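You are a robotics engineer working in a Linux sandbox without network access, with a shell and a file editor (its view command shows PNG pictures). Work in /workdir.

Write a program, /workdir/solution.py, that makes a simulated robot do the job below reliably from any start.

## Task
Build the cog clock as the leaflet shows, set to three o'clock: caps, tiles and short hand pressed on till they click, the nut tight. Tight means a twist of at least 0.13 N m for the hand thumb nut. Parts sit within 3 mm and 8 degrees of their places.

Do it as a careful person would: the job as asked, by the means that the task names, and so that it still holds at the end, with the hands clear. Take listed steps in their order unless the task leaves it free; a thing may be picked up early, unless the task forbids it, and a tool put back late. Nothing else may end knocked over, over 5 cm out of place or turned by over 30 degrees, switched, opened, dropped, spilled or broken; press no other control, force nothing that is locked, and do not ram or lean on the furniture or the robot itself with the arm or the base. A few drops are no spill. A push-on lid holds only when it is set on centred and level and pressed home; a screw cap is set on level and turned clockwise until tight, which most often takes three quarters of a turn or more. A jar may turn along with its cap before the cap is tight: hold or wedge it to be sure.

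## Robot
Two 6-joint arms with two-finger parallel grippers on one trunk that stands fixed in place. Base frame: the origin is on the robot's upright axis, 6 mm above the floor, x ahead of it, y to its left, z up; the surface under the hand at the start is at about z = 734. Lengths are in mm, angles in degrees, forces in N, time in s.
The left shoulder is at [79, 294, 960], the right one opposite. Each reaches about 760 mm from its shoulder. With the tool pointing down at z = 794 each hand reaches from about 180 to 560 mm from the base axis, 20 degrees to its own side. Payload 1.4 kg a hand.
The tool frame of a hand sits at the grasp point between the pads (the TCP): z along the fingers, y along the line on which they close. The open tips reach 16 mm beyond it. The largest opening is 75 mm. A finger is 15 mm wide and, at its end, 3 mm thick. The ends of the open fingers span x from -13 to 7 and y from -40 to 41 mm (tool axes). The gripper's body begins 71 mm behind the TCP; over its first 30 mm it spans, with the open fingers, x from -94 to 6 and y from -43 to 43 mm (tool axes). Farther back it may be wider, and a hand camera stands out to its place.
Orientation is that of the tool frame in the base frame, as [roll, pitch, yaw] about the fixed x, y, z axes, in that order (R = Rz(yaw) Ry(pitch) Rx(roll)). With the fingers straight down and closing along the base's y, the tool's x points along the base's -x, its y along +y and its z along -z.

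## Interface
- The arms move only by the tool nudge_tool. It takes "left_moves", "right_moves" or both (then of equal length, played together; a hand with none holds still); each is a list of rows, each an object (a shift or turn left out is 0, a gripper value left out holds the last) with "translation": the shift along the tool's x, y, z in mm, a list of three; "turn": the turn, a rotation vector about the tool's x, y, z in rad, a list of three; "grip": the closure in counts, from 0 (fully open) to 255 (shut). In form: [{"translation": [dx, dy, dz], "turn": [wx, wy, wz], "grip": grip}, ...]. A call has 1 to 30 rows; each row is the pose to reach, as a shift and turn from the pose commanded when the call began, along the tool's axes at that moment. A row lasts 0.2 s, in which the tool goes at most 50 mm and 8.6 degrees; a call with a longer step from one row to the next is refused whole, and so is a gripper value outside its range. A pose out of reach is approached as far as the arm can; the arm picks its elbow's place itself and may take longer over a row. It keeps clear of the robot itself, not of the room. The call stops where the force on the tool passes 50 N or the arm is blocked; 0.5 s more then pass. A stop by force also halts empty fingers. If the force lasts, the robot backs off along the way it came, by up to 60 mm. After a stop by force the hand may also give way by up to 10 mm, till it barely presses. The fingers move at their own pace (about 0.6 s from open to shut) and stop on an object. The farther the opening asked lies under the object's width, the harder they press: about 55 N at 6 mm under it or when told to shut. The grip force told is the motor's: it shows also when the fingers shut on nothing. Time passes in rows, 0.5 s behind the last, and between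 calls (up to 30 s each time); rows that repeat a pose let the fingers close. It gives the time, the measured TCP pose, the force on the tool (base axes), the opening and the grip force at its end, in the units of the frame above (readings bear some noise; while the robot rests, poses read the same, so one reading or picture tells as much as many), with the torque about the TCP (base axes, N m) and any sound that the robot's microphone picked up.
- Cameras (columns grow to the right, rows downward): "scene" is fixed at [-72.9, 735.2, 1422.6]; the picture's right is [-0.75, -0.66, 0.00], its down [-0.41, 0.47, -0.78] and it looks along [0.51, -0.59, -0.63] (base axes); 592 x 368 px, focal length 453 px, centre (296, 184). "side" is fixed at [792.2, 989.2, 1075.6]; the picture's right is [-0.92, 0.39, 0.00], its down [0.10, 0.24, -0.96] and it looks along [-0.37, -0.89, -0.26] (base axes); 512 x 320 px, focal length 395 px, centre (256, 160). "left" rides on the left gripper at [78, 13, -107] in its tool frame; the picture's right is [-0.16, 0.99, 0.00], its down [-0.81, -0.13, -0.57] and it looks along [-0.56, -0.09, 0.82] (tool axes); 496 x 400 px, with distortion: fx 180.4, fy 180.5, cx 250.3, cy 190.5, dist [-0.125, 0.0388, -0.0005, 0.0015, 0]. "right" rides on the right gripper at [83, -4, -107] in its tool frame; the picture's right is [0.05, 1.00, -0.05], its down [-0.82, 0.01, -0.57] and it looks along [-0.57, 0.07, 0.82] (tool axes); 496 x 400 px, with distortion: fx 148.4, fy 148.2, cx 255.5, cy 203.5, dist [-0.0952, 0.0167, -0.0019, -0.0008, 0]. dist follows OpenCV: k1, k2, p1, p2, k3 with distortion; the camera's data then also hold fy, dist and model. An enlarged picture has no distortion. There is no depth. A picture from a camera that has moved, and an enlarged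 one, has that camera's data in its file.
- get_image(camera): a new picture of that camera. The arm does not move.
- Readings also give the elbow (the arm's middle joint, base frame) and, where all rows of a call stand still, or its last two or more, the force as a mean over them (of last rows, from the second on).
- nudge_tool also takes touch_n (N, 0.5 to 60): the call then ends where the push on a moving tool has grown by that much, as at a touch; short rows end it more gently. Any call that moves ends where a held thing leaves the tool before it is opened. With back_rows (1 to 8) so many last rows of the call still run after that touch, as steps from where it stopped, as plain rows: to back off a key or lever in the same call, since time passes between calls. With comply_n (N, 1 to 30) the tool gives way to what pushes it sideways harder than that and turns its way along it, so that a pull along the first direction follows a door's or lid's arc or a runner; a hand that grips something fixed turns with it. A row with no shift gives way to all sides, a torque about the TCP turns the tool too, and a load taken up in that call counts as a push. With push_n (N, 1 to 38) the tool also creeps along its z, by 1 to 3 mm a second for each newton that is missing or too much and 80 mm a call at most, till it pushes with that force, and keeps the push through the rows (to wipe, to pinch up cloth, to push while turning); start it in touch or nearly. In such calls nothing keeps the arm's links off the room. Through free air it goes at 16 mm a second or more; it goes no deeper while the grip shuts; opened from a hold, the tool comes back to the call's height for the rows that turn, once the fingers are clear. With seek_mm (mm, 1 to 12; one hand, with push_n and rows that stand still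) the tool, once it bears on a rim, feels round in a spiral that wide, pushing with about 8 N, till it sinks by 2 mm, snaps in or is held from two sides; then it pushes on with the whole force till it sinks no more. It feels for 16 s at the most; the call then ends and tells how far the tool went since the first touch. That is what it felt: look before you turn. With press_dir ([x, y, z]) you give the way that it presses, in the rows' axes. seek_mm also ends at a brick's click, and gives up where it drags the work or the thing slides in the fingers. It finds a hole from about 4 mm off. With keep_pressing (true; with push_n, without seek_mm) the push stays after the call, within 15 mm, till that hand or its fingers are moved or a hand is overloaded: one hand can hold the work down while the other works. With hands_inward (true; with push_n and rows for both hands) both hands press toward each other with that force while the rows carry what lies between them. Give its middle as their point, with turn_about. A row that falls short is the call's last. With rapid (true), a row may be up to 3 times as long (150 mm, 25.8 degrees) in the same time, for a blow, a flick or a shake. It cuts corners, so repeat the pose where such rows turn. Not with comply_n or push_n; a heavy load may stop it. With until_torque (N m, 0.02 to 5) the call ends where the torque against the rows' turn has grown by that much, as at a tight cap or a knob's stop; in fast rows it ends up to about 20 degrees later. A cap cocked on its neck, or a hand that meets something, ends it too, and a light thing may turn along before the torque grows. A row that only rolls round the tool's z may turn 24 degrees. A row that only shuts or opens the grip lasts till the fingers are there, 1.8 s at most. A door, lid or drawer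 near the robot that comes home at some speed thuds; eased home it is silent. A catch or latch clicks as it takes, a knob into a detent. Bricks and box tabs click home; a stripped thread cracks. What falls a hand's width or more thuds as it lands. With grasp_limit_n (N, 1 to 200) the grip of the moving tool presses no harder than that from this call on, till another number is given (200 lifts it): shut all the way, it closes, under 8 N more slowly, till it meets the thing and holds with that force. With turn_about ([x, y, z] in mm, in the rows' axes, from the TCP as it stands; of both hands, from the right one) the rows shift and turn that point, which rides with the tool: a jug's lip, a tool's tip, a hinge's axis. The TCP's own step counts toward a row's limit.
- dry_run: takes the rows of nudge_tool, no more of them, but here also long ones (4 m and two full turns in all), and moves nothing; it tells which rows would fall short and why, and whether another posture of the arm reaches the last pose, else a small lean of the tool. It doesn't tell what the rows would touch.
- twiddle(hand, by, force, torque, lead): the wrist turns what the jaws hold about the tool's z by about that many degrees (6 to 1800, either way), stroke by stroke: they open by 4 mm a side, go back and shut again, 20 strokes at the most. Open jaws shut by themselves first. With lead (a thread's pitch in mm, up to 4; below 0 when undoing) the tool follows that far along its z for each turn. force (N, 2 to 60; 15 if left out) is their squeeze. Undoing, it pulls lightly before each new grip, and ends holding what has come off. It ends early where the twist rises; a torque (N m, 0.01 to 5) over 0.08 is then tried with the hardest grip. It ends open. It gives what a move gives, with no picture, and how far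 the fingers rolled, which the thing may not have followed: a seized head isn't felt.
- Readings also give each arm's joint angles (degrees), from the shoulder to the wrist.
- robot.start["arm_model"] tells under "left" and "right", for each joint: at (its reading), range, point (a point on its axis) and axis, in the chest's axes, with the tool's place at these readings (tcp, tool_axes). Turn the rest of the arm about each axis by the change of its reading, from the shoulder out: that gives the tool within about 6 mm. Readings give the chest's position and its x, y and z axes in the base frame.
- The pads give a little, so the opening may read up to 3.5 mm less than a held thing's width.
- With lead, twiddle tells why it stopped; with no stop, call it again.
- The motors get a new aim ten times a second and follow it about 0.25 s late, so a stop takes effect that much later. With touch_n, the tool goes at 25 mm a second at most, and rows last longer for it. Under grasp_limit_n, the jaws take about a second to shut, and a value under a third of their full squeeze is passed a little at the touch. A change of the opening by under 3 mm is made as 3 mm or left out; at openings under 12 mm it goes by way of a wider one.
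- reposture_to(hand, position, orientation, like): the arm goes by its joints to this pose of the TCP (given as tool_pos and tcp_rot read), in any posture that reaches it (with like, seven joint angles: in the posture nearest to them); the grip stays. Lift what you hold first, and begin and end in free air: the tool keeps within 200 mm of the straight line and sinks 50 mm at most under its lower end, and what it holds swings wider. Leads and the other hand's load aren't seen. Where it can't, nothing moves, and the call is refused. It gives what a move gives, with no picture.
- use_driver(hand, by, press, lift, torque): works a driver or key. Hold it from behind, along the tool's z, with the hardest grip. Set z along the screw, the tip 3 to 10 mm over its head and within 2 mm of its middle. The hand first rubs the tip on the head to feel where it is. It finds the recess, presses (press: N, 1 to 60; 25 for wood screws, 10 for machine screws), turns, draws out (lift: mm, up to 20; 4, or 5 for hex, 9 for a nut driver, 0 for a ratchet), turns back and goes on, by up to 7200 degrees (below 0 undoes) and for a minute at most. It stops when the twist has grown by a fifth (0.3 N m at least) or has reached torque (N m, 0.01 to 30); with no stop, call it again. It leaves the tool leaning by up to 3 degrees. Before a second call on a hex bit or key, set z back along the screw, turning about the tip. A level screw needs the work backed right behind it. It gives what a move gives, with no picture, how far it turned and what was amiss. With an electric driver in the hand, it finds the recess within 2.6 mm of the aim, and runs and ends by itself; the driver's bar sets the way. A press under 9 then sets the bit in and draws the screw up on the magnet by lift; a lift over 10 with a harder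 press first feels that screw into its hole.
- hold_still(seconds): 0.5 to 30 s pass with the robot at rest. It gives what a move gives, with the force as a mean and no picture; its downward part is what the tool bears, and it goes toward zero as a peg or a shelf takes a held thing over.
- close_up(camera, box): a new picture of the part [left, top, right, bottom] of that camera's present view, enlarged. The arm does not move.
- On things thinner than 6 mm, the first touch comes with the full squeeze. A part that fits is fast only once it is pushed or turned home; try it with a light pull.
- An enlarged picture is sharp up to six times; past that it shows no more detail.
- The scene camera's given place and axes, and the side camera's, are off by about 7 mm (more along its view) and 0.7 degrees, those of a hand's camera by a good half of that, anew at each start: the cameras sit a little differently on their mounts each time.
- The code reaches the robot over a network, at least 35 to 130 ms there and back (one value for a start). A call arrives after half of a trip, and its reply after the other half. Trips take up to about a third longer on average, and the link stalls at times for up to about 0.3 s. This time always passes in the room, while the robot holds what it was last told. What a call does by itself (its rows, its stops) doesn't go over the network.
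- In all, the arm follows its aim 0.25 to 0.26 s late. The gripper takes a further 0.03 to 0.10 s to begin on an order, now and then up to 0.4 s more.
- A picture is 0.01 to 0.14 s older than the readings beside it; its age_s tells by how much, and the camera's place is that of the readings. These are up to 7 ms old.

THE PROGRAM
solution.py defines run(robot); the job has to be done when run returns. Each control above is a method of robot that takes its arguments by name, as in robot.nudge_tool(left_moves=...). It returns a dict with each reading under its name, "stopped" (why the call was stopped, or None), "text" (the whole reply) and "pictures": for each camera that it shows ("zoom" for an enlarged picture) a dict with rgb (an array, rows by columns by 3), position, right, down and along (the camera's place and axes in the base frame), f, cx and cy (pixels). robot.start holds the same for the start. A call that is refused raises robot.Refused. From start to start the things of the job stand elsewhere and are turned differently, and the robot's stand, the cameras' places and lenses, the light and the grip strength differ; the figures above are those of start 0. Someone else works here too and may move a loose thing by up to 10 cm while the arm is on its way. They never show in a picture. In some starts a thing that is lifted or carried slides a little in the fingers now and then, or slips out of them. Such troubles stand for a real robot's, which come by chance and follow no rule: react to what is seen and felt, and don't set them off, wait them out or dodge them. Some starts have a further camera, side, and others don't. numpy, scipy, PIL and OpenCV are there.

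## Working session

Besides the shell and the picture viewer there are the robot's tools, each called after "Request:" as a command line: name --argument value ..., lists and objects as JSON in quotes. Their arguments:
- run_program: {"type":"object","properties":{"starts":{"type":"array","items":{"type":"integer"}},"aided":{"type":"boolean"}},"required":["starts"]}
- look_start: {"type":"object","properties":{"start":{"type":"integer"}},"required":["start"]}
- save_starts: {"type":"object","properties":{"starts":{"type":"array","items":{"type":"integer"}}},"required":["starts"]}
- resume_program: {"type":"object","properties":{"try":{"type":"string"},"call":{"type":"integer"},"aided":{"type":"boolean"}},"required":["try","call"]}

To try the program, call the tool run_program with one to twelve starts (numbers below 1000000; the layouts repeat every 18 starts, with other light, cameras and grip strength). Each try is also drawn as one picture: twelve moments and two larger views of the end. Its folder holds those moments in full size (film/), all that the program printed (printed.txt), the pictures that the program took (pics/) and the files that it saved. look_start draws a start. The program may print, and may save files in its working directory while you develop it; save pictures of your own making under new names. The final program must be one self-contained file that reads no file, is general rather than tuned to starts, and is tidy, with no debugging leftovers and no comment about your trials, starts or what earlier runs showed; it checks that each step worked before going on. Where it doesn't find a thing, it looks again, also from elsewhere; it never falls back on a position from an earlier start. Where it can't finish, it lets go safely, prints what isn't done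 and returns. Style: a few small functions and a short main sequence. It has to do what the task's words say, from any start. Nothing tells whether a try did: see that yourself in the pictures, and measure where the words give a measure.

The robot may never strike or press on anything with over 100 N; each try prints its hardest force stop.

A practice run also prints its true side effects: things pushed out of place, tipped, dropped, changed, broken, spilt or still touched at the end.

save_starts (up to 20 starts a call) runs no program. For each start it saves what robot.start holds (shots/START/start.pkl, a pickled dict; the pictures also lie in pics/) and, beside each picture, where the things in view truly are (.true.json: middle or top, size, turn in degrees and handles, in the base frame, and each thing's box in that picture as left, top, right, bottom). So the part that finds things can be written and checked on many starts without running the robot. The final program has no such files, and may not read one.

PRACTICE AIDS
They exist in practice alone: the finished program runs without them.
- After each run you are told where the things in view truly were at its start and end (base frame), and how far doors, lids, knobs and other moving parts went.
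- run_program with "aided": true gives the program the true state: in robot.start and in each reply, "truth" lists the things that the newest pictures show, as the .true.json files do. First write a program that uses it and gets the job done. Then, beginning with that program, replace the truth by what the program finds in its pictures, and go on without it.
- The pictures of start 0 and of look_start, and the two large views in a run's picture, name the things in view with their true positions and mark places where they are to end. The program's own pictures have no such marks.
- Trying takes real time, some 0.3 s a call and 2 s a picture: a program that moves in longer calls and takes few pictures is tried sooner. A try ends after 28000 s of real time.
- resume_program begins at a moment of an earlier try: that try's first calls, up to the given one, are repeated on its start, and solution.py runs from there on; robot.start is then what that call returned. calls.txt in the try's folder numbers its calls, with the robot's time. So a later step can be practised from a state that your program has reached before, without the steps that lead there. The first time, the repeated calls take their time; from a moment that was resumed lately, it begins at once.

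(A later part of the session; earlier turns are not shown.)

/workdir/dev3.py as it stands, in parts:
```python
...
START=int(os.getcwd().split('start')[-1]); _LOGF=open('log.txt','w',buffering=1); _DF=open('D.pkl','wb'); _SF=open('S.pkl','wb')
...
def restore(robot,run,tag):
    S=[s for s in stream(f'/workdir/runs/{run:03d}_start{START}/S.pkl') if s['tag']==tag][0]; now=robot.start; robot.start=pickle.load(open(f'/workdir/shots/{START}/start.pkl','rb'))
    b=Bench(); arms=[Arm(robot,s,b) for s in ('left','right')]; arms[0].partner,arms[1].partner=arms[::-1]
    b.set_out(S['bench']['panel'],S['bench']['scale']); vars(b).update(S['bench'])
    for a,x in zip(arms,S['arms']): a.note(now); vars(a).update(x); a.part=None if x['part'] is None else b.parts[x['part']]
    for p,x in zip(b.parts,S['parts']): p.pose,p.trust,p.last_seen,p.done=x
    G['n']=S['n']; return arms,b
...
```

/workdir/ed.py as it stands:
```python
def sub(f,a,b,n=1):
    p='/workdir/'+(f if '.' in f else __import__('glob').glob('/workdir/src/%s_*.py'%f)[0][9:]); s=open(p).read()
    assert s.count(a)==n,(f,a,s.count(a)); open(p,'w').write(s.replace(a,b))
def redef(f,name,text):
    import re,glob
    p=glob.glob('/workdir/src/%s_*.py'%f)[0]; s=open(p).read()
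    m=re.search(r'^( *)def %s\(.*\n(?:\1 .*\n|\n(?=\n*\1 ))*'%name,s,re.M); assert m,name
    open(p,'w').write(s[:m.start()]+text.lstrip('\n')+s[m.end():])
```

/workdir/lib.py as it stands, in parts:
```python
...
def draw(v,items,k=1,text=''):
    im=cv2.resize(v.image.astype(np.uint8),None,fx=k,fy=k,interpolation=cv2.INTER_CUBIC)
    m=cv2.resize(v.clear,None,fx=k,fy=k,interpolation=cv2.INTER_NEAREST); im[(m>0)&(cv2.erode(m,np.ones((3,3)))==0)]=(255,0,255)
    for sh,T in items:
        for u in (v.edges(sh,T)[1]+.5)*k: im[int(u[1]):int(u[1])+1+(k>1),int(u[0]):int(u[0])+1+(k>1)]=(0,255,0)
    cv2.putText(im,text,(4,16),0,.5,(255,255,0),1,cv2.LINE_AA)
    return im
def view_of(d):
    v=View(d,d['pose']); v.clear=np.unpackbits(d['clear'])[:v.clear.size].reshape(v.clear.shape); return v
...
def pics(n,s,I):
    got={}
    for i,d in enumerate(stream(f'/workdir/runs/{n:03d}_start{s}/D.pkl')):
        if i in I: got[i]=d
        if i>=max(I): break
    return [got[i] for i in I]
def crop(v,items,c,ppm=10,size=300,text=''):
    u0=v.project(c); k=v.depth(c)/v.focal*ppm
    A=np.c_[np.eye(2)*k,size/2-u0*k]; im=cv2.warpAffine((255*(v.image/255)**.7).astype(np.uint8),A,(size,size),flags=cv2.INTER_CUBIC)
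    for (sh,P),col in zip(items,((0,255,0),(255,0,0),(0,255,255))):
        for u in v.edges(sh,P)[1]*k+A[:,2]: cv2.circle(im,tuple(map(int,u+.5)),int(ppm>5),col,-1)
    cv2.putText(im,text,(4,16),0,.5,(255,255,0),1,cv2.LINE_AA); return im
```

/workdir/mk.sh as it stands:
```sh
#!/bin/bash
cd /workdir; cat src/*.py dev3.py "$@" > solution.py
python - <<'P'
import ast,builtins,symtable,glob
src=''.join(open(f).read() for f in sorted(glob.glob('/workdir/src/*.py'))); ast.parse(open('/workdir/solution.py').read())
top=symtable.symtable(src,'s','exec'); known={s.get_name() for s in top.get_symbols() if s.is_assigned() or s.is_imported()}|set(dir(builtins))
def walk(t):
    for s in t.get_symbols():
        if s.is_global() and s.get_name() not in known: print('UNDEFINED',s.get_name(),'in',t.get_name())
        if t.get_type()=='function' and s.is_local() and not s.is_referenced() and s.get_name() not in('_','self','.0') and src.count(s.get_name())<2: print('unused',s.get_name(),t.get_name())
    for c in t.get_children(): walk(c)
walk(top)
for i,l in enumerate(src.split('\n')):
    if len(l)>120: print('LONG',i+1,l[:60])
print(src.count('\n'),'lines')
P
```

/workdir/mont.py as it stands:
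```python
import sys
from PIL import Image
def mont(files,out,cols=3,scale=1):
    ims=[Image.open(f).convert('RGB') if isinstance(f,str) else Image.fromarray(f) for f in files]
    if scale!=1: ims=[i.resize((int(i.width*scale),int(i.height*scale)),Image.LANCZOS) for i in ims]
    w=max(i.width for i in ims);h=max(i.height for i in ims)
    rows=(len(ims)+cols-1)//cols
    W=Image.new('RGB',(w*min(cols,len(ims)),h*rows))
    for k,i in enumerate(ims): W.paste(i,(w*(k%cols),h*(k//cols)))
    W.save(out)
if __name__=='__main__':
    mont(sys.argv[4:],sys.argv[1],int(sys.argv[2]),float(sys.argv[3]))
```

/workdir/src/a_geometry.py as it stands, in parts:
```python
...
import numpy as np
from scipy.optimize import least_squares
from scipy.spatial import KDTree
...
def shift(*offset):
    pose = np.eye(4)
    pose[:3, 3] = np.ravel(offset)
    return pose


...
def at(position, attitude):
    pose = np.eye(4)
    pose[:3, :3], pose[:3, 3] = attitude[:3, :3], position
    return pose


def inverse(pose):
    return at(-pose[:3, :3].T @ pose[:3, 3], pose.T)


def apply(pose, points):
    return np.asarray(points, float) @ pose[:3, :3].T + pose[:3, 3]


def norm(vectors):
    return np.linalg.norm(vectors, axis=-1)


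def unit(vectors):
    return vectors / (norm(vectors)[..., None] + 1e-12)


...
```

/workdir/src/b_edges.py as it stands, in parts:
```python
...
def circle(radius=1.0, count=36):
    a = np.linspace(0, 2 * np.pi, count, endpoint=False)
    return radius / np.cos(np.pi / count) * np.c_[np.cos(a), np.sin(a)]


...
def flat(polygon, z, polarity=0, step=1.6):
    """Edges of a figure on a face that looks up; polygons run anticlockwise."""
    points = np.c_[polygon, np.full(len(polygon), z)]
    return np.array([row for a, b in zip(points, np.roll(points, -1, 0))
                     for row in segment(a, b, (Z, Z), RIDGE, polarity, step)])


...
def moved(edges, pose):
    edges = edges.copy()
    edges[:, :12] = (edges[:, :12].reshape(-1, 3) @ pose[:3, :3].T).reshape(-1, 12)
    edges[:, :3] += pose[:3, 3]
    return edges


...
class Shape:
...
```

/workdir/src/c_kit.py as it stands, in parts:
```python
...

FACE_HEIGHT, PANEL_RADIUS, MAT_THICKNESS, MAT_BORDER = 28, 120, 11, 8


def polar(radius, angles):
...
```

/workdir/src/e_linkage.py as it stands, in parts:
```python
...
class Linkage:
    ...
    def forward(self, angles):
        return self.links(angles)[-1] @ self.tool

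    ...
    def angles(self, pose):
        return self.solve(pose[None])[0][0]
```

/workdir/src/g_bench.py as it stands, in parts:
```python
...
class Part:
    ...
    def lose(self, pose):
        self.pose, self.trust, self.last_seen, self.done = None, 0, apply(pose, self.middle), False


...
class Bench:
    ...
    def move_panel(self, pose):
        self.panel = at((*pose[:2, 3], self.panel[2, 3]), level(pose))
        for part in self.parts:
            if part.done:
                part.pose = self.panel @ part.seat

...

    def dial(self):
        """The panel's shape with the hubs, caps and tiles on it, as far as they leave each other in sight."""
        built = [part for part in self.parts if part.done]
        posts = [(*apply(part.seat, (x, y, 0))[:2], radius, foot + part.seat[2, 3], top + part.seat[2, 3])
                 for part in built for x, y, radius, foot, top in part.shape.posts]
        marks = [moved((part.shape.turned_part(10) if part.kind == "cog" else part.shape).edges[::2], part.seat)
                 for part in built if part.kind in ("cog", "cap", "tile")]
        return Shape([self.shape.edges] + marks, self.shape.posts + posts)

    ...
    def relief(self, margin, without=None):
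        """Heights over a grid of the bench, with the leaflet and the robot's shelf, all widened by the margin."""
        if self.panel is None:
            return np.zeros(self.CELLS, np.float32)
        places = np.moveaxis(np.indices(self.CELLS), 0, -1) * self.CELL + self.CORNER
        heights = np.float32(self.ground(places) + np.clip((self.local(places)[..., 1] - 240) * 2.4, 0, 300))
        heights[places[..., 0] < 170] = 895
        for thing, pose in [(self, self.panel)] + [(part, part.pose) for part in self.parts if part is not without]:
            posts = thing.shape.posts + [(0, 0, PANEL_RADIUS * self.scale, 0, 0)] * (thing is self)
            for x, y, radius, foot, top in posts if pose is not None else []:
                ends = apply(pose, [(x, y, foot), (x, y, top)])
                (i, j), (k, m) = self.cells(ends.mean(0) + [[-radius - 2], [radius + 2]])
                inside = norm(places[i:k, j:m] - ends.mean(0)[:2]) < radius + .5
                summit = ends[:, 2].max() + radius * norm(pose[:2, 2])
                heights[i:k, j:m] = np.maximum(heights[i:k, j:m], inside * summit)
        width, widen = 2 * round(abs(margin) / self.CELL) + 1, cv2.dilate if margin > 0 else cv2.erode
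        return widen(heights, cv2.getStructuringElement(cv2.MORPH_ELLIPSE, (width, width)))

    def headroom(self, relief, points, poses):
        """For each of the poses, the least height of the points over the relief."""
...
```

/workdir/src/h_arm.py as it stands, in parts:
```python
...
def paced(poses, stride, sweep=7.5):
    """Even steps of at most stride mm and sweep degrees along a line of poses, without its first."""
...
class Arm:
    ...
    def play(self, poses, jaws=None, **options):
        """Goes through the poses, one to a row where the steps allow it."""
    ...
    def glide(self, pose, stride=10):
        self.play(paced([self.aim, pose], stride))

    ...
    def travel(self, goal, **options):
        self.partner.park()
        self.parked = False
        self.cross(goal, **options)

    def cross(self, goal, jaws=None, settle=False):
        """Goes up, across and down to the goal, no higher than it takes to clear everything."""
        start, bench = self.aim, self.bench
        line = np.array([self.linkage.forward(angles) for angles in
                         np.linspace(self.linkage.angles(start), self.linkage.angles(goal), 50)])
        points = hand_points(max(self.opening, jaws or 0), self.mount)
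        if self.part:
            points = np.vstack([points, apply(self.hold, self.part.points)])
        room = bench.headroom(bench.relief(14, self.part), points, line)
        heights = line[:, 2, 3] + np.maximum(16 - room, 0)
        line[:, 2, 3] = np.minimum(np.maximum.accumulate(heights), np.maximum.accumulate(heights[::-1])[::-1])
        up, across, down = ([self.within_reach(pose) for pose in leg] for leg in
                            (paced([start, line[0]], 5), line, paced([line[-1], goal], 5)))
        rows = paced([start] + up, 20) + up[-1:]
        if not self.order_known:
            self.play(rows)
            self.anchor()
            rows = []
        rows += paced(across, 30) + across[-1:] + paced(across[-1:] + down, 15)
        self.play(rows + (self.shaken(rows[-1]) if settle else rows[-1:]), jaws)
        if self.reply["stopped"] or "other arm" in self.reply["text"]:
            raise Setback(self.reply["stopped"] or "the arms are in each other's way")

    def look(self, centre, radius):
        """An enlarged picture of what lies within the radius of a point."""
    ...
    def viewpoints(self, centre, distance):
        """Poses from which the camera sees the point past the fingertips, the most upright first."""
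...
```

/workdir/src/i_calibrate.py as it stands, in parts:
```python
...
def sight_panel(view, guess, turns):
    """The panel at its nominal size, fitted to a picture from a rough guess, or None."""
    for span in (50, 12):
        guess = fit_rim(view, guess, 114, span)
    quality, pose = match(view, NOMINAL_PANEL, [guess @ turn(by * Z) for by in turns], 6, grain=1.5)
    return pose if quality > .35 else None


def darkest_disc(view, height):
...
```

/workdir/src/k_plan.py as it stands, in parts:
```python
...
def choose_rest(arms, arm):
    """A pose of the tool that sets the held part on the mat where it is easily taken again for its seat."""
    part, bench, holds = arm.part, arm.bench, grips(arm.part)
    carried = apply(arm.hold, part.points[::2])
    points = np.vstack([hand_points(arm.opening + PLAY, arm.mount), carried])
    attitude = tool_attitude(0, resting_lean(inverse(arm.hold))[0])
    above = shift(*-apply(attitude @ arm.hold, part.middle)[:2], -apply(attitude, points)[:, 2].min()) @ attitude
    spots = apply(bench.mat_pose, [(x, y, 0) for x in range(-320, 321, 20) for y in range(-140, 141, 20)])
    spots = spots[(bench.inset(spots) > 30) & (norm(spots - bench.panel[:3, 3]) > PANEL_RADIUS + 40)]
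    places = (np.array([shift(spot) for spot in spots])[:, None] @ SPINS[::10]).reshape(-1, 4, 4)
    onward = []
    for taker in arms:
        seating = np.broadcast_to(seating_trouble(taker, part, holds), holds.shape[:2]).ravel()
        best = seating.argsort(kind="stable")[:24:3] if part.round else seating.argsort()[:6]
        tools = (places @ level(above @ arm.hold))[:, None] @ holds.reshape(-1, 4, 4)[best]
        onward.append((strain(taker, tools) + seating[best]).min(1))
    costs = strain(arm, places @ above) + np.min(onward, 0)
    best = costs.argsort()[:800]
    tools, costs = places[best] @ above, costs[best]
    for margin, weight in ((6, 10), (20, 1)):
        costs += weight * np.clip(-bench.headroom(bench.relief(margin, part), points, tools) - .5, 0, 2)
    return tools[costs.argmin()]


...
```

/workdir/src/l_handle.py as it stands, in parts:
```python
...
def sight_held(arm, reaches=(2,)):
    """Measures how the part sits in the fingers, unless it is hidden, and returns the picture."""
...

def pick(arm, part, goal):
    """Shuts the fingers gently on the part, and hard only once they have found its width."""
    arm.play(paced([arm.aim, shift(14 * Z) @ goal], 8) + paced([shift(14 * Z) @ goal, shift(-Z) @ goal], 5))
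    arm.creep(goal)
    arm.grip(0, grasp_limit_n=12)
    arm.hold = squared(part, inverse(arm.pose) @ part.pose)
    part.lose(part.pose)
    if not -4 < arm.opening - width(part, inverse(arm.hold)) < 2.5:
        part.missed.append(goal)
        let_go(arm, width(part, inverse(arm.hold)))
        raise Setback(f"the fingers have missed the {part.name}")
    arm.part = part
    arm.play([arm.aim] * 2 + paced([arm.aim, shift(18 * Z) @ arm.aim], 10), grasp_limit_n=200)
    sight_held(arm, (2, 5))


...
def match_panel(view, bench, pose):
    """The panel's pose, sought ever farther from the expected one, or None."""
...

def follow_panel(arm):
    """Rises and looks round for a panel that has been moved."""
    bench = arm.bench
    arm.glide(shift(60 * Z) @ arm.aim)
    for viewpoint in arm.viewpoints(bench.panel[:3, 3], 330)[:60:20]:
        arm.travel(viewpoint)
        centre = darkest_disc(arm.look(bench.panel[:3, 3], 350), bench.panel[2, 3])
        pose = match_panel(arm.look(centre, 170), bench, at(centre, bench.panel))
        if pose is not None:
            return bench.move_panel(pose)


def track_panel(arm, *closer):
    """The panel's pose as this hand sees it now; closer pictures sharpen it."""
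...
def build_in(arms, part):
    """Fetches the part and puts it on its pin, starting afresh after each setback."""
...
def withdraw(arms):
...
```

```bash
cd /workdir && tail -n +14 $(ls -d runs/*_start86 | tail -1)/log.txt | cut -c1-200
```

```text
 808 c538 p3 right 1 [('long clock h', [685.0, -57.0, 763.0], 44.0), ('number three', [536.0, 29.0, 792.0], -90.0), ('number nine ', [537.0, 222.0, 792.0], -91.0)]
 808 c538 p3   creep [-2.4 -0.1 -0.2] 2 [0.1 0.2 0.1] F [0.7 0.7 1. ]
 809 c539 p3 right 2 [('long clock h', [686.0, -57.0, 763.0], 43.0), ('number three', [536.0, 29.0, 792.0], -90.0), ('number nine ', [537.0, 222.0, 792.0], -91.0)]
 809 c539 p3     row hub [210.6 119.3 -32.3] tip [153.  180.5 -32.4]
 809 c539 p3     row hub [210.6 119.3 -32.3] tip [153.  180.5 -32.4]
 809 c539 p3     row hub [210.6 119.3 -23.3] tip [153.  180.5 -23.4]
 809 c539 p3     row hub [210.6 119.3 -14.3] tip [153.  180.5 -14.4]
 811 c540 p3 right 4 [('long clock h', [685.0, -57.0, 774.0], 43.0), ('number three', [536.0, 29.0, 792.0], -90.0), ('number nine ', [537.0, 222.0, 792.0], -91.0)]
 811 c541 p4   held 0.24 0.24 0.30 vis 1.0 open 16.8/9.8 16.8/52.4 [-0.6  0.3 -0.6  0.5  0.5  0.5]
 811 c541 p4     row hub [210.5 119.9 -11.5] tip [164.  189.9 -11.5]
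 811 c541 p4     row hub [210.5 119.9 -11.5] tip [164.  189.9 -11.5]
 811 c541 p4     row hub [194.9  94.6 -10.8] tip [151.2 166.3 -11.7]
 811 c541 p4     row hub [183.2  67.3 -10.1] tip [142.2 140.6 -11.5]
 811 c541 p4     row hub [175.2  38.7  -9.8] tip [136.9 113.4 -11.5]
 811 c541 p4     row hub [170.9  10.4  -6. ] tip [135.   86.4  -7.8]
 811 c541 p4     row hub [169.6 -17.9  -9.9] tip [136.1  59.2 -11.5]
 811 c541 p4     row hub [171.4 -47.5 -10.2] tip [140.3  30.6 -11.5]
 811 c541 p4     row hub [176.  -76.7 -10.8] tip [147.2   2.2 -11.5]
 811 c541 p4     row hub [ 183.3 -105.4  -11.5] tip [156.7 -25.7 -11.5]
 811 c541 p4     row hub [ 183.3 -105.4  -11.5] tip [156.7 -25.7 -11.5]
 811 c541 p4     row hub [ 183.3 -105.4  -19.5] tip [156.7 -25.8 -19.5]
 811 c541 p4     row hub [ 183.3 -105.4  -19.5] tip [156.7 -25.8 -19.5]
 816 c542 p4 right 13 [('long clock h', [463.0, -42.0, 775.0], 28.0), ('number three', [536.0, 29.0, 792.0], -90.0), ('number nine ', [537.0, 222.0, 792.0], -91.0)]
 816 c542 p4     row hub [ 183.3 -105.4  -22.3] tip [156.7 -25.7 -22.3]
 816 c542 p4     row hub [ 183.3 -105.4  -25.1] tip [156.7 -25.7 -25.1]
 816 c542 p4     row hub [ 183.3 -105.4  -27.8] tip [156.7 -25.7 -27.8]
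 816 c542 p4     row hub [ 183.3 -105.4  -30.5] tip [156.7 -25.8 -30.5]
 817 c543 p4 right 4 [('long clock h', [464.0, -42.0, 764.0], 28.0), ('number three', [536.0, 29.0, 792.0], -90.0), ('number nine ', [537.0, 222.0, 792.0], -91.0)]
 818 c544 p4 right 2 [('long clock h', [464.0, -42.0, 763.0], 28.0), ('number three', [536.0, 29.0, 792.0], -90.0), ('number nine ', [537.0, 222.0, 792.0], -91.0)]
 820 c545 p4 right 3 [('long clock h', [464.0, -42.0, 763.0], 28.0), ('number three', [536.0, 29.0, 792.0], -90.0), ('number nine ', [537.0, 222.0, 792.0], -91.0)]
 820 c545 p4  set down long hand [430.9 -46.6 765.3]
 824 c546 p4 right 19 [('long clock h', [464.0, -42.0, 763.0], 28.0), ('number three', [536.0, 29.0, 792.0], -90.0), ('number nine ', [537.0, 222.0, 792.0], -91.0)]
 824 c546 p4 END real 38 s, in calls 26, cpu 6 rss 262 panel moved [-3.3  5.5 -0. ]
```

```bash
cd /workdir && cp -r src src_047 && python - <<'P'
from ed import *
sub('a','from scipy.optimize','from scipy.ndimage import maximum_filter1d\nfrom scipy.optimize')
sub('c','MAT_BORDER = 28, 120, 11, 8\n','MAT_BORDER = 28, 120, 11, 8\nPANEL_DISCS = np.array([(0, 0, PANEL_RADIUS, 0, 0), (0, 131, 14, 0, 0)])  # its face and its hanger, as posts\n')
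sub('g','''            posts = thing.shape.posts + [(0, 0, PANEL_RADIUS * self.scale, 0, 0)] * (thing is self)
''','''            posts = thing.shape.posts + list(PANEL_DISCS * self.scale) * (thing is self)
''')
sub('g','''    def dial(self):''','''    def way_out(self, points):
        """The level shift that frees the points from the panel's overhang, so that they can be lifted past it."""
        local, discs = apply(inverse(self.panel), points), PANEL_DISCS * self.scale
        out = unit(local[norm(local[:, :2]).argmin(), :2])
        free = (way for way in itertools.count(0, 3)
                if (norm(local[:, None, :2] + way * out - discs[:, :2]) > discs[:, 2] + 12).all())
        return self.panel[:3, :2] @ out * next(free) * (local[:, 2].mean() < -10)

    def dial(self):''')
sub('h','''        """Goes up, across and down to the goal, no higher than it takes to clear everything."""
        start, bench = self.aim, self.bench
        line = np.array([self.linkage.forward(angles) for angles in
                         np.linspace(self.linkage.angles(start), self.linkage.angles(goal), 50)])
''','''        """Goes up, across and down to the goal; it keeps low, but is up a full row ahead of what is in the way."""
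        start, bench = self.aim, self.bench
        first, last = self.linkage.angles(start), self.linkage.angles(goal)
        count = int(max(norm((goal - start)[:3, 3]) / 6, abs(last - first).max() / 1.5)) + 2
        line = np.array([self.linkage.forward(angles) for angles in np.linspace(first, last, count)])
''')
sub('h','''        room = bench.headroom(bench.relief(14, self.part), points, line)
        heights = line[:, 2, 3] + np.maximum(16 - room, 0)
''','''        lowest = line[:, 2, 3] + 20 - bench.headroom(bench.relief(20, self.part), points, line)
        heights = np.maximum(line[:, 2, 3], maximum_filter1d(lowest, 13))
''')
sub('k','for margin, weight in ((6, 10), (20, 1)):','for margin, weight in ((8, 10), (20, 2), (32, .4)):')
sub('l','''    arm.play([arm.aim] * 2 + paced([arm.aim, shift(18 * Z) @ arm.aim], 10), grasp_limit_n=200)
    sight_held(arm, (2, 5))
''','''    arm.play([arm.aim] * 2 + lifting(arm), grasp_limit_n=200)
    sight_held(arm, (2, 5))
''')
sub('l','''def pick(arm, part, goal):''','''def lifting(arm):
    """The way up for a part just taken; one that lies close to the panel is first drawn away from it."""
    out = arm.bench.way_out(apply(arm.pose @ arm.hold, arm.part.points))
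    if not out.any():
        return paced([arm.aim, shift(18 * Z) @ arm.aim], 10)
    return paced([shift(step) @ arm.aim for step in (0 * Z, 5 * Z, out + 7 * Z, out + 18 * Z)], 5)


def pick(arm, part, goal):''')
redef('l','follow_panel','''
def follow_panel(arm):
    """Rises and looks round for a panel that has been moved."""
    bench, centre = arm.bench, arm.bench.panel[:3, 3]
    arm.glide(shift(60 * Z) @ arm.aim)
    for choice in (0, 0, 20, 40):
        for viewpoint in arm.viewpoints(centre, 330)[choice:choice + 1]:
            arm.travel(viewpoint)
            centre = darkest_disc(arm.look(centre, 350), centre[2])
            pose = match_panel(arm.look(centre, 170), bench, at(centre, bench.panel))
            if pose is not None:
                return bench.move_panel(pose)
''')
P
./mk.sh; cat > an49.py <<'E'
from lib import *
ims=[]
for d in pics(47,89,[2,4,6,9]):
    v=view_of(d); P=sight_panel(v,d['panel'],range(-14,15,2)); sh=Shape([moved(flat(circle(r,60),0),shift(x,y,0)) for x,y,r,_,_ in PANEL_DISCS])
    ims.append(crop(v,[(sh,P)],apply(P,(0,130,0)),4,300))
for d in pics(47,79,[255,256,257,258])+pics(47,85,[174,175,176,182])+pics(47,73,[71,72,73,74]): ims.append(cv2.resize(draw(view_of(d),[],text=d['tag']),(300,300)))
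mont(ims,'v/a.png',4,1)
E
python an49.py; grep -E "nut 0\.[3-9]" runs/047_start79/log.txt | tail -n +3 | head -8;  grep -v "   no " runs/047_start85/log.txt | awk '($1>=170 && $1<=226) || ($1>=485 && $1<=565)' | cut -c1-130
```

```text
1715 lines
 140 c95 p61   id copper cog [230. 266.] z-4.3 tilt 0 ( copper cog 0.60 nut 0.45 )
 140 c98 p64   id red cog [211. 359.] z-2.2 tilt 0 ( red cog 0.54 nut 0.39 )
 819 c553 p252   id nut [ 392. -131.] z+2.6 tilt 1 ( nut 0.58 nut 0.58 )
 833 c568 p259   no [408. 124. 790.] ( nut 0.31 nut 0.31 )
 833 c570 p261   no [427. 119. 790.] ( nut 0.36 nut 0.27 )
 833 c573 p264   no [406. 143. 790.] ( nut 0.40 nut 0.36 )
 933 c697 p373   no [405. 143. 790.] ( nut 0.32 nut 0.32 )
 933 c701 p377   no [422. 153. 790.] ( nut 0.31 nut 0.29 )
 170 c113 p69 DROP teal cog [-73. -10.  45.]
 170 c113 p69 Trying again: injected slip.
 170 c113 p69 Trying again: the teal cog is not in the fingers.
 170 c113 p69  search teal cog [450.1 253.1 822.7]
 172 c116 p71   id teal cog [450. 252.] z+25.6 tilt 8 ( teal cog 0.48 teal cog 0.47 )
 172 c116 p71  plan left lean 10/11 j4 101 direct cost 0.2
 178 c118 p72   id teal cog [449. 253.] z+25.4 tilt 7 ( teal cog 0.43 teal cog 0.43 )
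 182 c120 p72   creep [-1.6 -0.5  1.1] 1 [-0.9 -0.6 -0.1] F [-4.9  2.1  1.5]
 185 c123 p73   held 0.43 0.43 vis 1.0 open 15.9/10.7 15.6/56.0 [-0.3  0.1 -0.4  0.1 -2.9  0.3]
 185 c123 p73   seatcost 0.1 j4 99
 189 c126 p75   seat 0.44 0.46 [ 1.8  2.7 19.4  0.3 -0.8 -0. ] F [-2.1  1.1  2.2]
 192 c129 p77   seat 0.47 0.46 [ 0.1  0.5  4.7  0.  -0.2 -0.2] F [-2.4  0.2  2.8]
 196 c132 p79   seat 0.46 0.46 [ 0.2  0.6  5.3  0.2 -0.2 -0.1] F [-1.6  0.5 11.1]
 200 c135 p81   seat 0.46 0.46 [-0.3  0.2  4.7  0.4 -0.2 -0.2] F [-6.4  1.2 12.9]
 204 c138 p83   seat 0.46 0.45 [-0.4  0.3  4.5  0.5 -0.3 -0.2] F [-8.1  1.5 11.4]
 208 c141 p85   seat 0.47 0.46 [ 0.1  0.5  5.  -0.2  0.3  0.2] F [-3.6  1.1 12.3]
 212 c144 p87   seat 0.46 0.45 [-0.1  0.6  3.9  0.1 -0.3  0.3] F [-2.1  0.1  9.1]
 217 c147 p89   seat 0.45 0.45 [-0.2  0.6  5.1  0.6  0.3  0.4] F [-6.2  1.1 12.2]
 221 c150 p91   seat 0.47 0.45 [ 0.2  0.5  4.2 -0.3  0.   0.3] F [ 0.2 -0.9 10.4]
 225 c153 p93   seat 0.46 0.45 [ 0.   0.4  4.5  0.5 -0.2  0.6] F [ 0.2 -0.5 10.6]
 225 c153 p93 Trying again: the teal cog does not go onto its pin.
 485 c334 p173 DROP cap at 8 [111.8 -54.7  16.8]
 485 c334 p173 Trying again: injected slip.
 485 c334 p173 Trying again: the cap at 8 is not in the fingers.
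 485 c334 p173  search cap at 8 [417.6  67.3 793.9]
 488 c337 p175   id cap at 8 [418.  68.] z-5.2 tilt 0 ( cap at 8 0.58 nut 0.17 )
 488 c337 p175  plan left lean 5/5 j4 91 direct cost 38.4
 495 c339 p176   id cap at 8 [416.  72.] z-0.9 tilt 1 ( cap at 8 0.48 cap at 8 0.48 )
 505 c348 p176   creep [-0.8 -3.5  6.2] 8 [ 0.3 -6.5  1. ] F [-0.1 -4.7  9.9]
 510 c351 p176 Trying again: the fingers have missed the cap at 8.
 510 c351 p176  search cap at 8 [416.2  71.9 749.7]
 515 c354 p178   id cap at 8 [415.  75.] z+19.2 tilt 23 ( cap at 8 0.36 cap at 8 0.32 )
 515 c354 p178  plan left lean 0/23 j4 112 direct cost 0.9
 520 c356 p179  search cap at 8 [413.2  76.  772.3]
 524 c359 p181   id cap at 8 [419.  75.] z+5.0 tilt 2 ( cap at 8 0.46 cap at 8 0.45 )
 524 c359 p181  plan left lean 10/10 j4 89 direct cost 42.3
 529 c361 p182   id cap at 8 [421.  74.] z-1.0 tilt 1 ( cap at 8 0.34 cap at 8 0.34 )
 533 c362 p182   creep [-4.9  1.3 15.4] 0 [-4.9  1.3 15.4] F [-1.  -0.2 30.2]
 537 c365 p182 Trying again: the fingers have missed the cap at 8.
 537 c365 p182  search cap at 8 [421.1  74.3 749.7]
 540 c368 p184   id cap at 8 [419.  72.] z+1.5 tilt 0 ( cap at 8 0.51 tile VI 0.12 )
 540 c368 p184  plan right lean 45/45 j4 103 direct cost 44.2
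 551 c371 p185   id cap at 8 [421.  73.] z-2.1 tilt 1 ( cap at 8 0.47 cap at 8 0.47 )
 555 c373 p185   creep [-1.9 -2.2 -1.1] 1 [-0.3 -0.5  0.4] F [-5.3 -3.1  3. ]
 558 c376 p186   held 0.39 0.39 0.40 vis 1.0 open 14.1/14.5 13.8/55.1 [-0.5 -0.2 -0.4  0.1 -1.4 -0. ]
 558 c376 p186   seatcost 3.3 j4 53
 562 c379 p188   seat 0.32 0.34 [-4.7 -2.9 17.2  0.4 -0.   0.5] F [ 0.6 -0.3  2. ]
```

View /workdir/v/a.png

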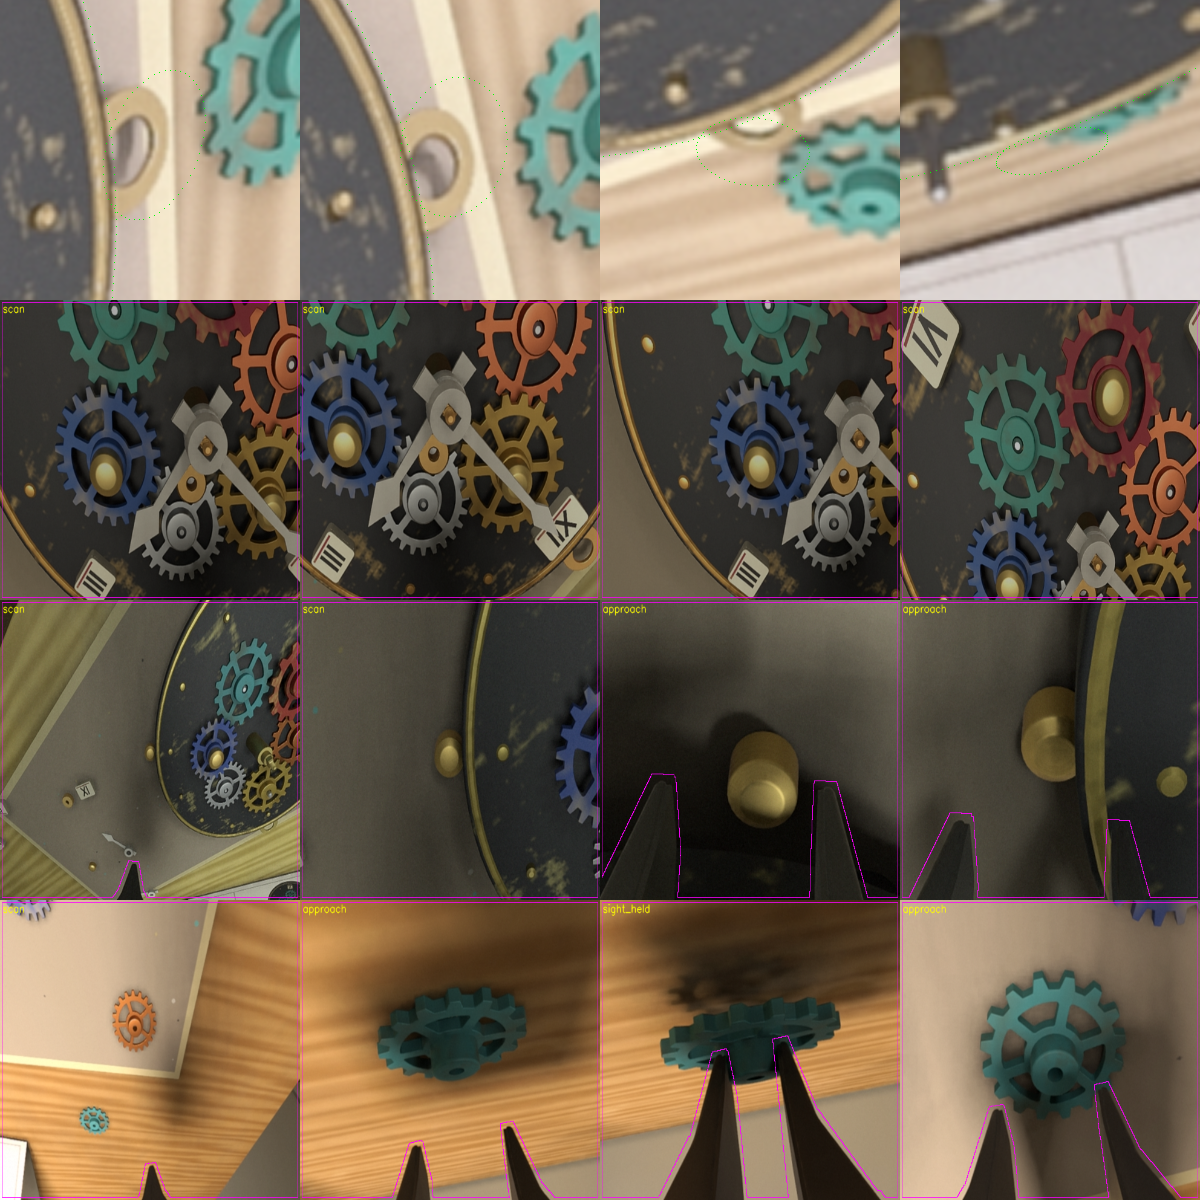

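```bash
cd /workdir && cat > t34.py <<'E'
def main(robot):
    if START==89:
        arms,b=restore(robot,47,'teal cog'); todo=b.parts[:1]
    else:
        arms,b=restore(robot,47,'tile VI'); todo=b.parts[10:11]; L,R=arms
        for a in arms: a.order,a.order_known=a.reading,False
        L.parked,R.parked=True,False; todo[0].lose(shift(336,-69,790))
    for p in todo: build_in(arms,p)
    withdraw(arms)
E
./mk.sh t34.py
```

```text
1715 lines
```

Request:
resume_program --try "047_start89" --call 115

```text
start 89: the program ran to its end; ended at 206 s after 33 calls; force stops 0; side effects: none; picture: runs/052_start89/film.png
truly, at the start (base frame, mm): copper cog wheel middle [407.0, 493.0, 755.0], turned -49.0 degrees; silver cog wheel middle [490.0, 409.0, 755.0], turned 37.0 degrees; teal cog wheel middle [678.0, 177.0, 744.0], turned -84.0 degrees; gold cog wheel middle [314.0, 172.0, 750.0], turned -172.0 degrees; red cog wheel middle [315.0, 442.0, 755.0], turned 92.0 degrees; blue cog wheel middle [348.0, 310.0, 755.0], turned 95.0 degrees; long clock hand middle [636.0, -12.0, 753.0], turned -54.0 degrees; arbor cap middle [349.0, -92.0, 743.0], turned 90.0 degrees; number twelve tile middle [454.0, -134.0, 754.0], turned 107.0 degrees; number three tile middle [425.0, 18.0, 754.0], turned -145.0 degrees; number six tile middle [406.0, -156.0, 754.0], turned -98.0 degrees; number nine tile middle [386.0, -75.0, 754.0], turned -37.0 degrees; short clock hand middle [503.0, -33.0, 753.0], turned -146.0 degrees; hand thumb nut middle [397.0, -203.0, 754.0], turned -71.0 degrees; clock panel middle [503.0, 163.0, 792.0], turned -83.0 degrees; clock board middle [489.0, 162.0, 744.0], turned -83.0 degrees
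truly, at the end (base frame, mm): copper cog wheel middle [407.0, 493.0, 755.0], turned -49.0 degrees; silver cog wheel middle [490.0, 409.0, 755.0], turned 37.0 degrees; teal cog wheel middle [447.0, 157.0, 782.0], turned -89.0 degrees; gold cog wheel middle [314.0, 172.0, 750.0], turned -172.0 degrees; red cog wheel middle [315.0, 442.0, 755.0], turned 92.0 degrees; blue cog wheel middle [348.0, 310.0, 755.0], turned 95.0 degrees; long clock hand middle [636.0, -12.0, 753.0], turned -54.0 degrees; arbor cap middle [349.0, -92.0, 743.0], turned 90.0 degrees; number twelve tile middle [454.0, -134.0, 754.0], turned 107.0 degrees; number three tile middle [425.0, 18.0, 754.0], turned -145.0 degrees; number six tile middle [406.0, -156.0, 754.0], turned -98.0 degrees; number nine tile middle [386.0, -75.0, 754.0], turned -37.0 degrees; short clock hand middle [503.0, -33.0, 753.0], turned -146.0 degrees; hand thumb nut middle [397.0, -203.0, 754.0], turned -71.0 degrees; clock panel middle [503.0, 163.0, 792.0], turned -83.0 degrees; clock board middle [489.0, 162.0, 744.0], turned -83.0 degrees
```

Request:
resume_program --try "047_start84" --call 425

```text
start 84: the program ran to its end; ended at 681 s after 36 calls; force stops 0; side effects: none; picture: runs/053_start84/film.png
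truly, at the start (base frame, mm): copper cog wheel middle [406.0, 201.0, 752.0], turned -10.0 degrees; silver cog wheel middle [542.0, 182.0, 752.0], turned -118.0 degrees; teal cog wheel middle [456.0, 295.0, 752.0], turned 85.0 degrees; gold cog wheel middle [458.0, 375.0, 752.0], turned 73.0 degrees; red cog wheel middle [545.0, 358.0, 752.0], turned -124.0 degrees; blue cog wheel middle [328.0, 232.0, 752.0], turned 159.0 degrees; long clock hand middle [505.0, -175.0, 750.0], turned -82.0 degrees; arbor cap middle [247.0, -304.0, 741.0], turned -86.0 degrees; arbor cap middle [298.0, -242.0, 751.0], turned 139.0 degrees; arbor cap middle [367.0, -300.0, 751.0], turned 31.0 degrees; number twelve tile middle [290.0, -153.0, 751.0], turned -47.0 degrees; number three tile middle [286.0, -321.0, 751.0], turned 68.0 degrees; number six tile middle [336.0, -199.0, 751.0], turned 46.0 degrees; number nine tile middle [299.0, -4.0, 751.0], turned -14.0 degrees; short clock hand middle [420.0, -191.0, 750.0], turned 102.0 degrees; hand thumb nut middle [421.0, -272.0, 751.0], turned -123.0 degrees
truly, at the end (base frame, mm): copper cog wheel middle [476.0, 56.0, 780.0], turned 4.0 degrees; silver cog wheel middle [470.0, -27.0, 780.0], turned -148.0 degrees; teal cog wheel middle [400.0, 21.0, 780.0], turned 49.0 degrees; gold cog wheel middle [497.0, 13.0, 793.0], turned 32.0 degrees; red cog wheel middle [428.0, 60.0, 793.0], turned -166.0 degrees; blue cog wheel middle [422.0, -23.0, 793.0], turned 117.0 degrees; long clock hand middle [506.0, -175.0, 750.0], turned -81.0 degrees; arbor cap middle [497.0, 13.0, 804.0], turned 43.0 degrees; arbor cap middle [421.0, -24.0, 804.0], turned 136.0 degrees; arbor cap middle [428.0, 60.0, 804.0], turned 74.0 degrees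; number twelve tile middle [292.0, -153.0, 751.0], turned -46.0 degrees; number three tile middle [289.0, -322.0, 751.0], turned 66.0 degrees; number six tile middle [349.0, -63.0, 751.0], turned -46.0 degrees; number nine tile middle [456.0, 111.0, 778.0], turned -94.0 degrees; short clock hand middle [422.0, -191.0, 750.0], turned 103.0 degrees; hand thumb nut middle [423.0, -273.0, 751.0], turned -123.0 degrees
```

```bash
cd /workdir && for s in 89 84; do d=$(ls -d runs/*_start$s | tail -1); echo $d; grep -v "   no " $d/log.txt | cut -c1-130 | head -40; done
```

```text
runs/052_start89
   0 c115 p-1 PART teal cog
   0 c115 p-1  plan left lean 45/46 j4 46 STAGED cost 4.1
 159 c117 p0  search teal cog [692.  152.3 748.3]
 163 c120 p2   id teal cog [674. 167.] z-8.4 tilt 0 ( teal cog 0.55 blue cog 0.25 )
 163 c120 p2  plan left lean 35/35 j4 44 direct cost 2.5
 168 c122 p3   id teal cog [674. 168.] z-9.9 tilt 1 ( teal cog 0.49 teal cog 0.49 )
 177 c131 p3   creep [-1.6 -1.5  2.1] 8 [ 1.2 -0.2  0.4] F [ 9.9 -1.7  2.1]
 180 c134 p4   held 0.31 0.31 0.30 vis 1.0 open 15.2/9.9 14.5/45.9 [ 0.2 -0.1  0.1 -1.7 -0.2 -2.6]
 180 c134 p4   seatcost 2.1 j4 127
 186 c137 p6   seat 0.27 0.36 [ 0.5  3.1 18.5  0.7 -0.1 -0.2] F [-0.8 -0.2  2.9]
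 192 c140 p8   seat 0.31 0.36 [ 0.  -0.5  4.  -0.  -0.2  0.2] F [-3.2  0.7  0.5]
 197 c143 p10   seat 0.34 0.35 [0.2 0.1 0.4 0.  0.  0.3] F [ 1.7 -0.3  1.1]
 201 c147 p12   confirm 0.44 [ 0.  -0.2  0.1] tilt 0 
 206 c148 p12 END real 69 s, in calls 56, cpu 14 rss 155 panel moved [0.9 1.  0.1]
runs/053_start84
   0 c401 p-1 PART tile VI
   0 c401 p-1  search tile VI [336.  -69.  794.8]
 650 c404 p-1    ! nudge_tool right hand out of reach, approached as far as the arm can: row 6 (row 6: the arm would meet the othe
 650 c404 p-1 Trying again: the arms are in each other's way.
 650 c404 p-1  search tile VI [336.  -69.  794.8]
 653 c407 p-1    ! nudge_tool right hand out of reach, approached as far as the arm can: row 1 (row 1: the arm would meet the othe
 653 c407 p-1 Trying again: the arms are in each other's way.
 653 c407 p-1  search tile VI [336.  -69.  794.8]
 655 c410 p-1    ! nudge_tool right hand out of reach, approached as far as the arm can: row 1 (row 1: the arm would meet the othe
 655 c410 p-1 Trying again: the arms are in each other's way.
 655 c410 p-1  search tile VI [336.  -69.  794.8]
 658 c413 p-1    ! nudge_tool right hand out of reach, approached as far as the arm can: row 1 (row 1: the arm would meet the othe
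 658 c413 p-1 Trying again: the arms are in each other's way.
 658 c413 p-1  search tile VI [336.  -69.  794.8]
 661 c416 p-1    ! nudge_tool right hand out of reach, approached as far as the arm can: row 1 (row 1: the arm would meet the othe
 661 c416 p-1 Trying again: the arms are in each other's way.
 661 c416 p-1  search tile VI [336.  -69.  794.8]
 664 c419 p-1    ! nudge_tool right hand out of reach, approached as far as the arm can: row 1 (row 1: the arm would meet the othe
 664 c419 p-1 Trying again: the arms are in each other's way.
 664 c419 p-1  search tile VI [336.  -69.  794.8]
 667 c422 p-1    ! nudge_tool right hand out of reach, approached as far as the arm can: row 1 (row 1: the arm would meet the othe
 667 c422 p-1 Trying again: the arms are in each other's way.
 667 c422 p-1  search tile VI [336.  -69.  794.8]
 670 c425 p-1    ! nudge_tool right hand out of reach, approached as far as the arm can: row 1 (row 1: the arm would meet the othe
 670 c425 p-1 Trying again: the arms are in each other's way.
 670 c425 p-1  search tile VI [336.  -69.  794.8]
 672 c428 p-1    ! nudge_tool right hand out of reach, approached as far as the arm can: row 1 (row 1: the arm would meet the othe
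 672 c428 p-1 Trying again: the arms are in each other's way.
 672 c428 p-1  search tile VI [336.  -69.  794.8]
 675 c431 p-1    ! nudge_tool right hand out of reach, approached as far as the arm can: row 1 (row 1: the arm would meet the othe
 675 c431 p-1 Trying again: the arms are in each other's way.
 675 c431 p-1  search tile VI [336.  -69.  794.8]
 678 c434 p-1    ! nudge_tool right hand out of reach, approached as far as the arm can: row 1 (row 1: the arm would meet the othe
 678 c434 p-1 Trying again: the arms are in each other's way.
 678 c434 p-1  search tile VI [336.  -69.  794.8]
 681 c437 p-1    ! nudge_tool right hand out of reach, approached as far as the arm can: row 1 (row 1: the arm would meet the othe
 681 c437 p-1 Trying again: the arms are in each other's way.
 681 c437 p-1 Traceback (most recent call last):
  File "solution.py", line 1836, in run
    try: (M.get('main') or _run)(Counting(robot))
```

```bash
cd /workdir && sed -i 's/L.parked,R.parked=True,False/L.parked,R.parked=False,True/' t34.py && ./mk.sh t34.py
```

```text
1715 lines
```

Request:
resume_program --try "047_start84" --call 425

```text
start 84: the program ran to its end; ended at 772 s after 56 calls; force stops 0; side effects: none; picture: runs/054_start84/film.png
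truly, at the start (base frame, mm): copper cog wheel middle [406.0, 201.0, 752.0], turned -10.0 degrees; silver cog wheel middle [542.0, 182.0, 752.0], turned -118.0 degrees; teal cog wheel middle [456.0, 295.0, 752.0], turned 85.0 degrees; gold cog wheel middle [458.0, 375.0, 752.0], turned 73.0 degrees; red cog wheel middle [545.0, 358.0, 752.0], turned -124.0 degrees; blue cog wheel middle [328.0, 232.0, 752.0], turned 159.0 degrees; long clock hand middle [505.0, -175.0, 750.0], turned -82.0 degrees; arbor cap middle [247.0, -304.0, 741.0], turned -86.0 degrees; arbor cap middle [298.0, -242.0, 751.0], turned 139.0 degrees; arbor cap middle [367.0, -300.0, 751.0], turned 31.0 degrees; number twelve tile middle [290.0, -153.0, 751.0], turned -47.0 degrees; number three tile middle [286.0, -321.0, 751.0], turned 68.0 degrees; number six tile middle [336.0, -199.0, 751.0], turned 46.0 degrees; number nine tile middle [299.0, -4.0, 751.0], turned -14.0 degrees; short clock hand middle [420.0, -191.0, 750.0], turned 102.0 degrees; hand thumb nut middle [421.0, -272.0, 751.0], turned -123.0 degrees
truly, at the end (base frame, mm): copper cog wheel middle [476.0, 56.0, 780.0], turned 4.0 degrees; silver cog wheel middle [469.0, -27.0, 780.0], turned -148.0 degrees; teal cog wheel middle [400.0, 21.0, 780.0], turned 49.0 degrees; gold cog wheel middle [497.0, 13.0, 793.0], turned 32.0 degrees; red cog wheel middle [428.0, 60.0, 793.0], turned -166.0 degrees; blue cog wheel middle [422.0, -23.0, 793.0], turned 117.0 degrees; long clock hand middle [506.0, -175.0, 750.0], turned -81.0 degrees; arbor cap middle [497.0, 13.0, 804.0], turned 43.0 degrees; arbor cap middle [421.0, -24.0, 804.0], turned 136.0 degrees; arbor cap middle [428.0, 60.0, 804.0], turned 74.0 degrees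; number twelve tile middle [292.0, -153.0, 751.0], turned -46.0 degrees; number three tile middle [289.0, -322.0, 751.0], turned 66.0 degrees; number six tile middle [354.0, 24.0, 778.0], turned -94.0 degrees; number nine tile middle [456.0, 111.0, 778.0], turned -94.0 degrees; short clock hand middle [422.0, -191.0, 750.0], turned 103.0 degrees; hand thumb nut middle [423.0, -273.0, 751.0], turned -123.0 degrees
```

```bash
cd /workdir && for s in 84; do d=$(ls -d runs/*_start$s | tail -1); echo $d; grep -v "   no " $d/log.txt | cut -c1-130 | head -24; done
```

```text
runs/054_start84
   0 c401 p-1 PART tile VI
   0 c401 p-1  search tile VI [336.  -69.  794.8]
 658 c409 p1   id tile VI [339. -69.] z-1.9 tilt 0 ( tile VI 0.64 tile III 0.26 )
 658 c409 p1  plan left lean 5/5 j4 73 STAGED cost 2.9
 670 c412 p2  search tile VI [339.4 -69.1 752.7]
 682 c416 p4   id tile VI [339. -69.] z-1.8 tilt 0 ( tile VI 0.64 tile III 0.25 )
 682 c416 p4  plan left lean 5/5 j4 73 STAGED cost 2.9
 694 c419 p5  search tile VI [339.4 -69.3 752.8]
 707 c423 p7   id tile VI [339. -69.] z-1.3 tilt 0 ( tile VI 0.66 tile XII 0.34 )
 707 c423 p7  plan left lean 5/5 j4 73 STAGED cost 2.9
 724 c428 p8   creep [0.2 0.4 2.4] 1 [ 0.2 -0.2  1. ] F [-1.1 -0.5  2.1]
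 729 c431 p9   held 0.17 0.60 vis 1.0 open 23.2/12.4 22.6/54.0 [-3.1  0.  -2.7 -0.4 -0.6  0.9]
 729 c431 p9   seatcost inf j4 101
 738 c435 p9  set down tile VI [396.3 214.7 753.6]
 738 c435 p9  plan left lean 10/10 j4 114 direct cost 0.2
 743 c437 p10   id tile VI [397. 216.] z-3.2 tilt 0 ( tile VI 0.61 tile VI 0.61 )
 747 c440 p10   creep [-1.2 -0.6  1.3] 2 [ 0.  -0.6 -0.6] F [-4.4  0.7  1.7]
 750 c443 p11   held 0.64 0.64 vis 1.0 open 17.1/15.4 16.8/49.9 [ 0.2  0.1  0.4 -0.1  0.1  0.9]
 750 c443 p11   seatcost 0.5 j4 95
 756 c446 p13   seat 0.62 0.40 [-3.2  1.  15.4  0.4  0.5  0.8] F [-0.7  0.6  1.8]
 760 c449 p15   seat 0.63 0.39 [-0.5 -0.1  1.2 -0.2 -0.2  0.5] F [0.2 0.4 3.9]
 763 c451 p15    ! nudge_tool heard: snap
 764 c452 p15   press [12, 19] clicked
 767 c456 p17   confirm 0.69 [-0.  -0.2  0.3] tilt 0 yaw 0.5
```

```bash
cd /workdir; ./mk.sh
```

```text
1715 lines
```

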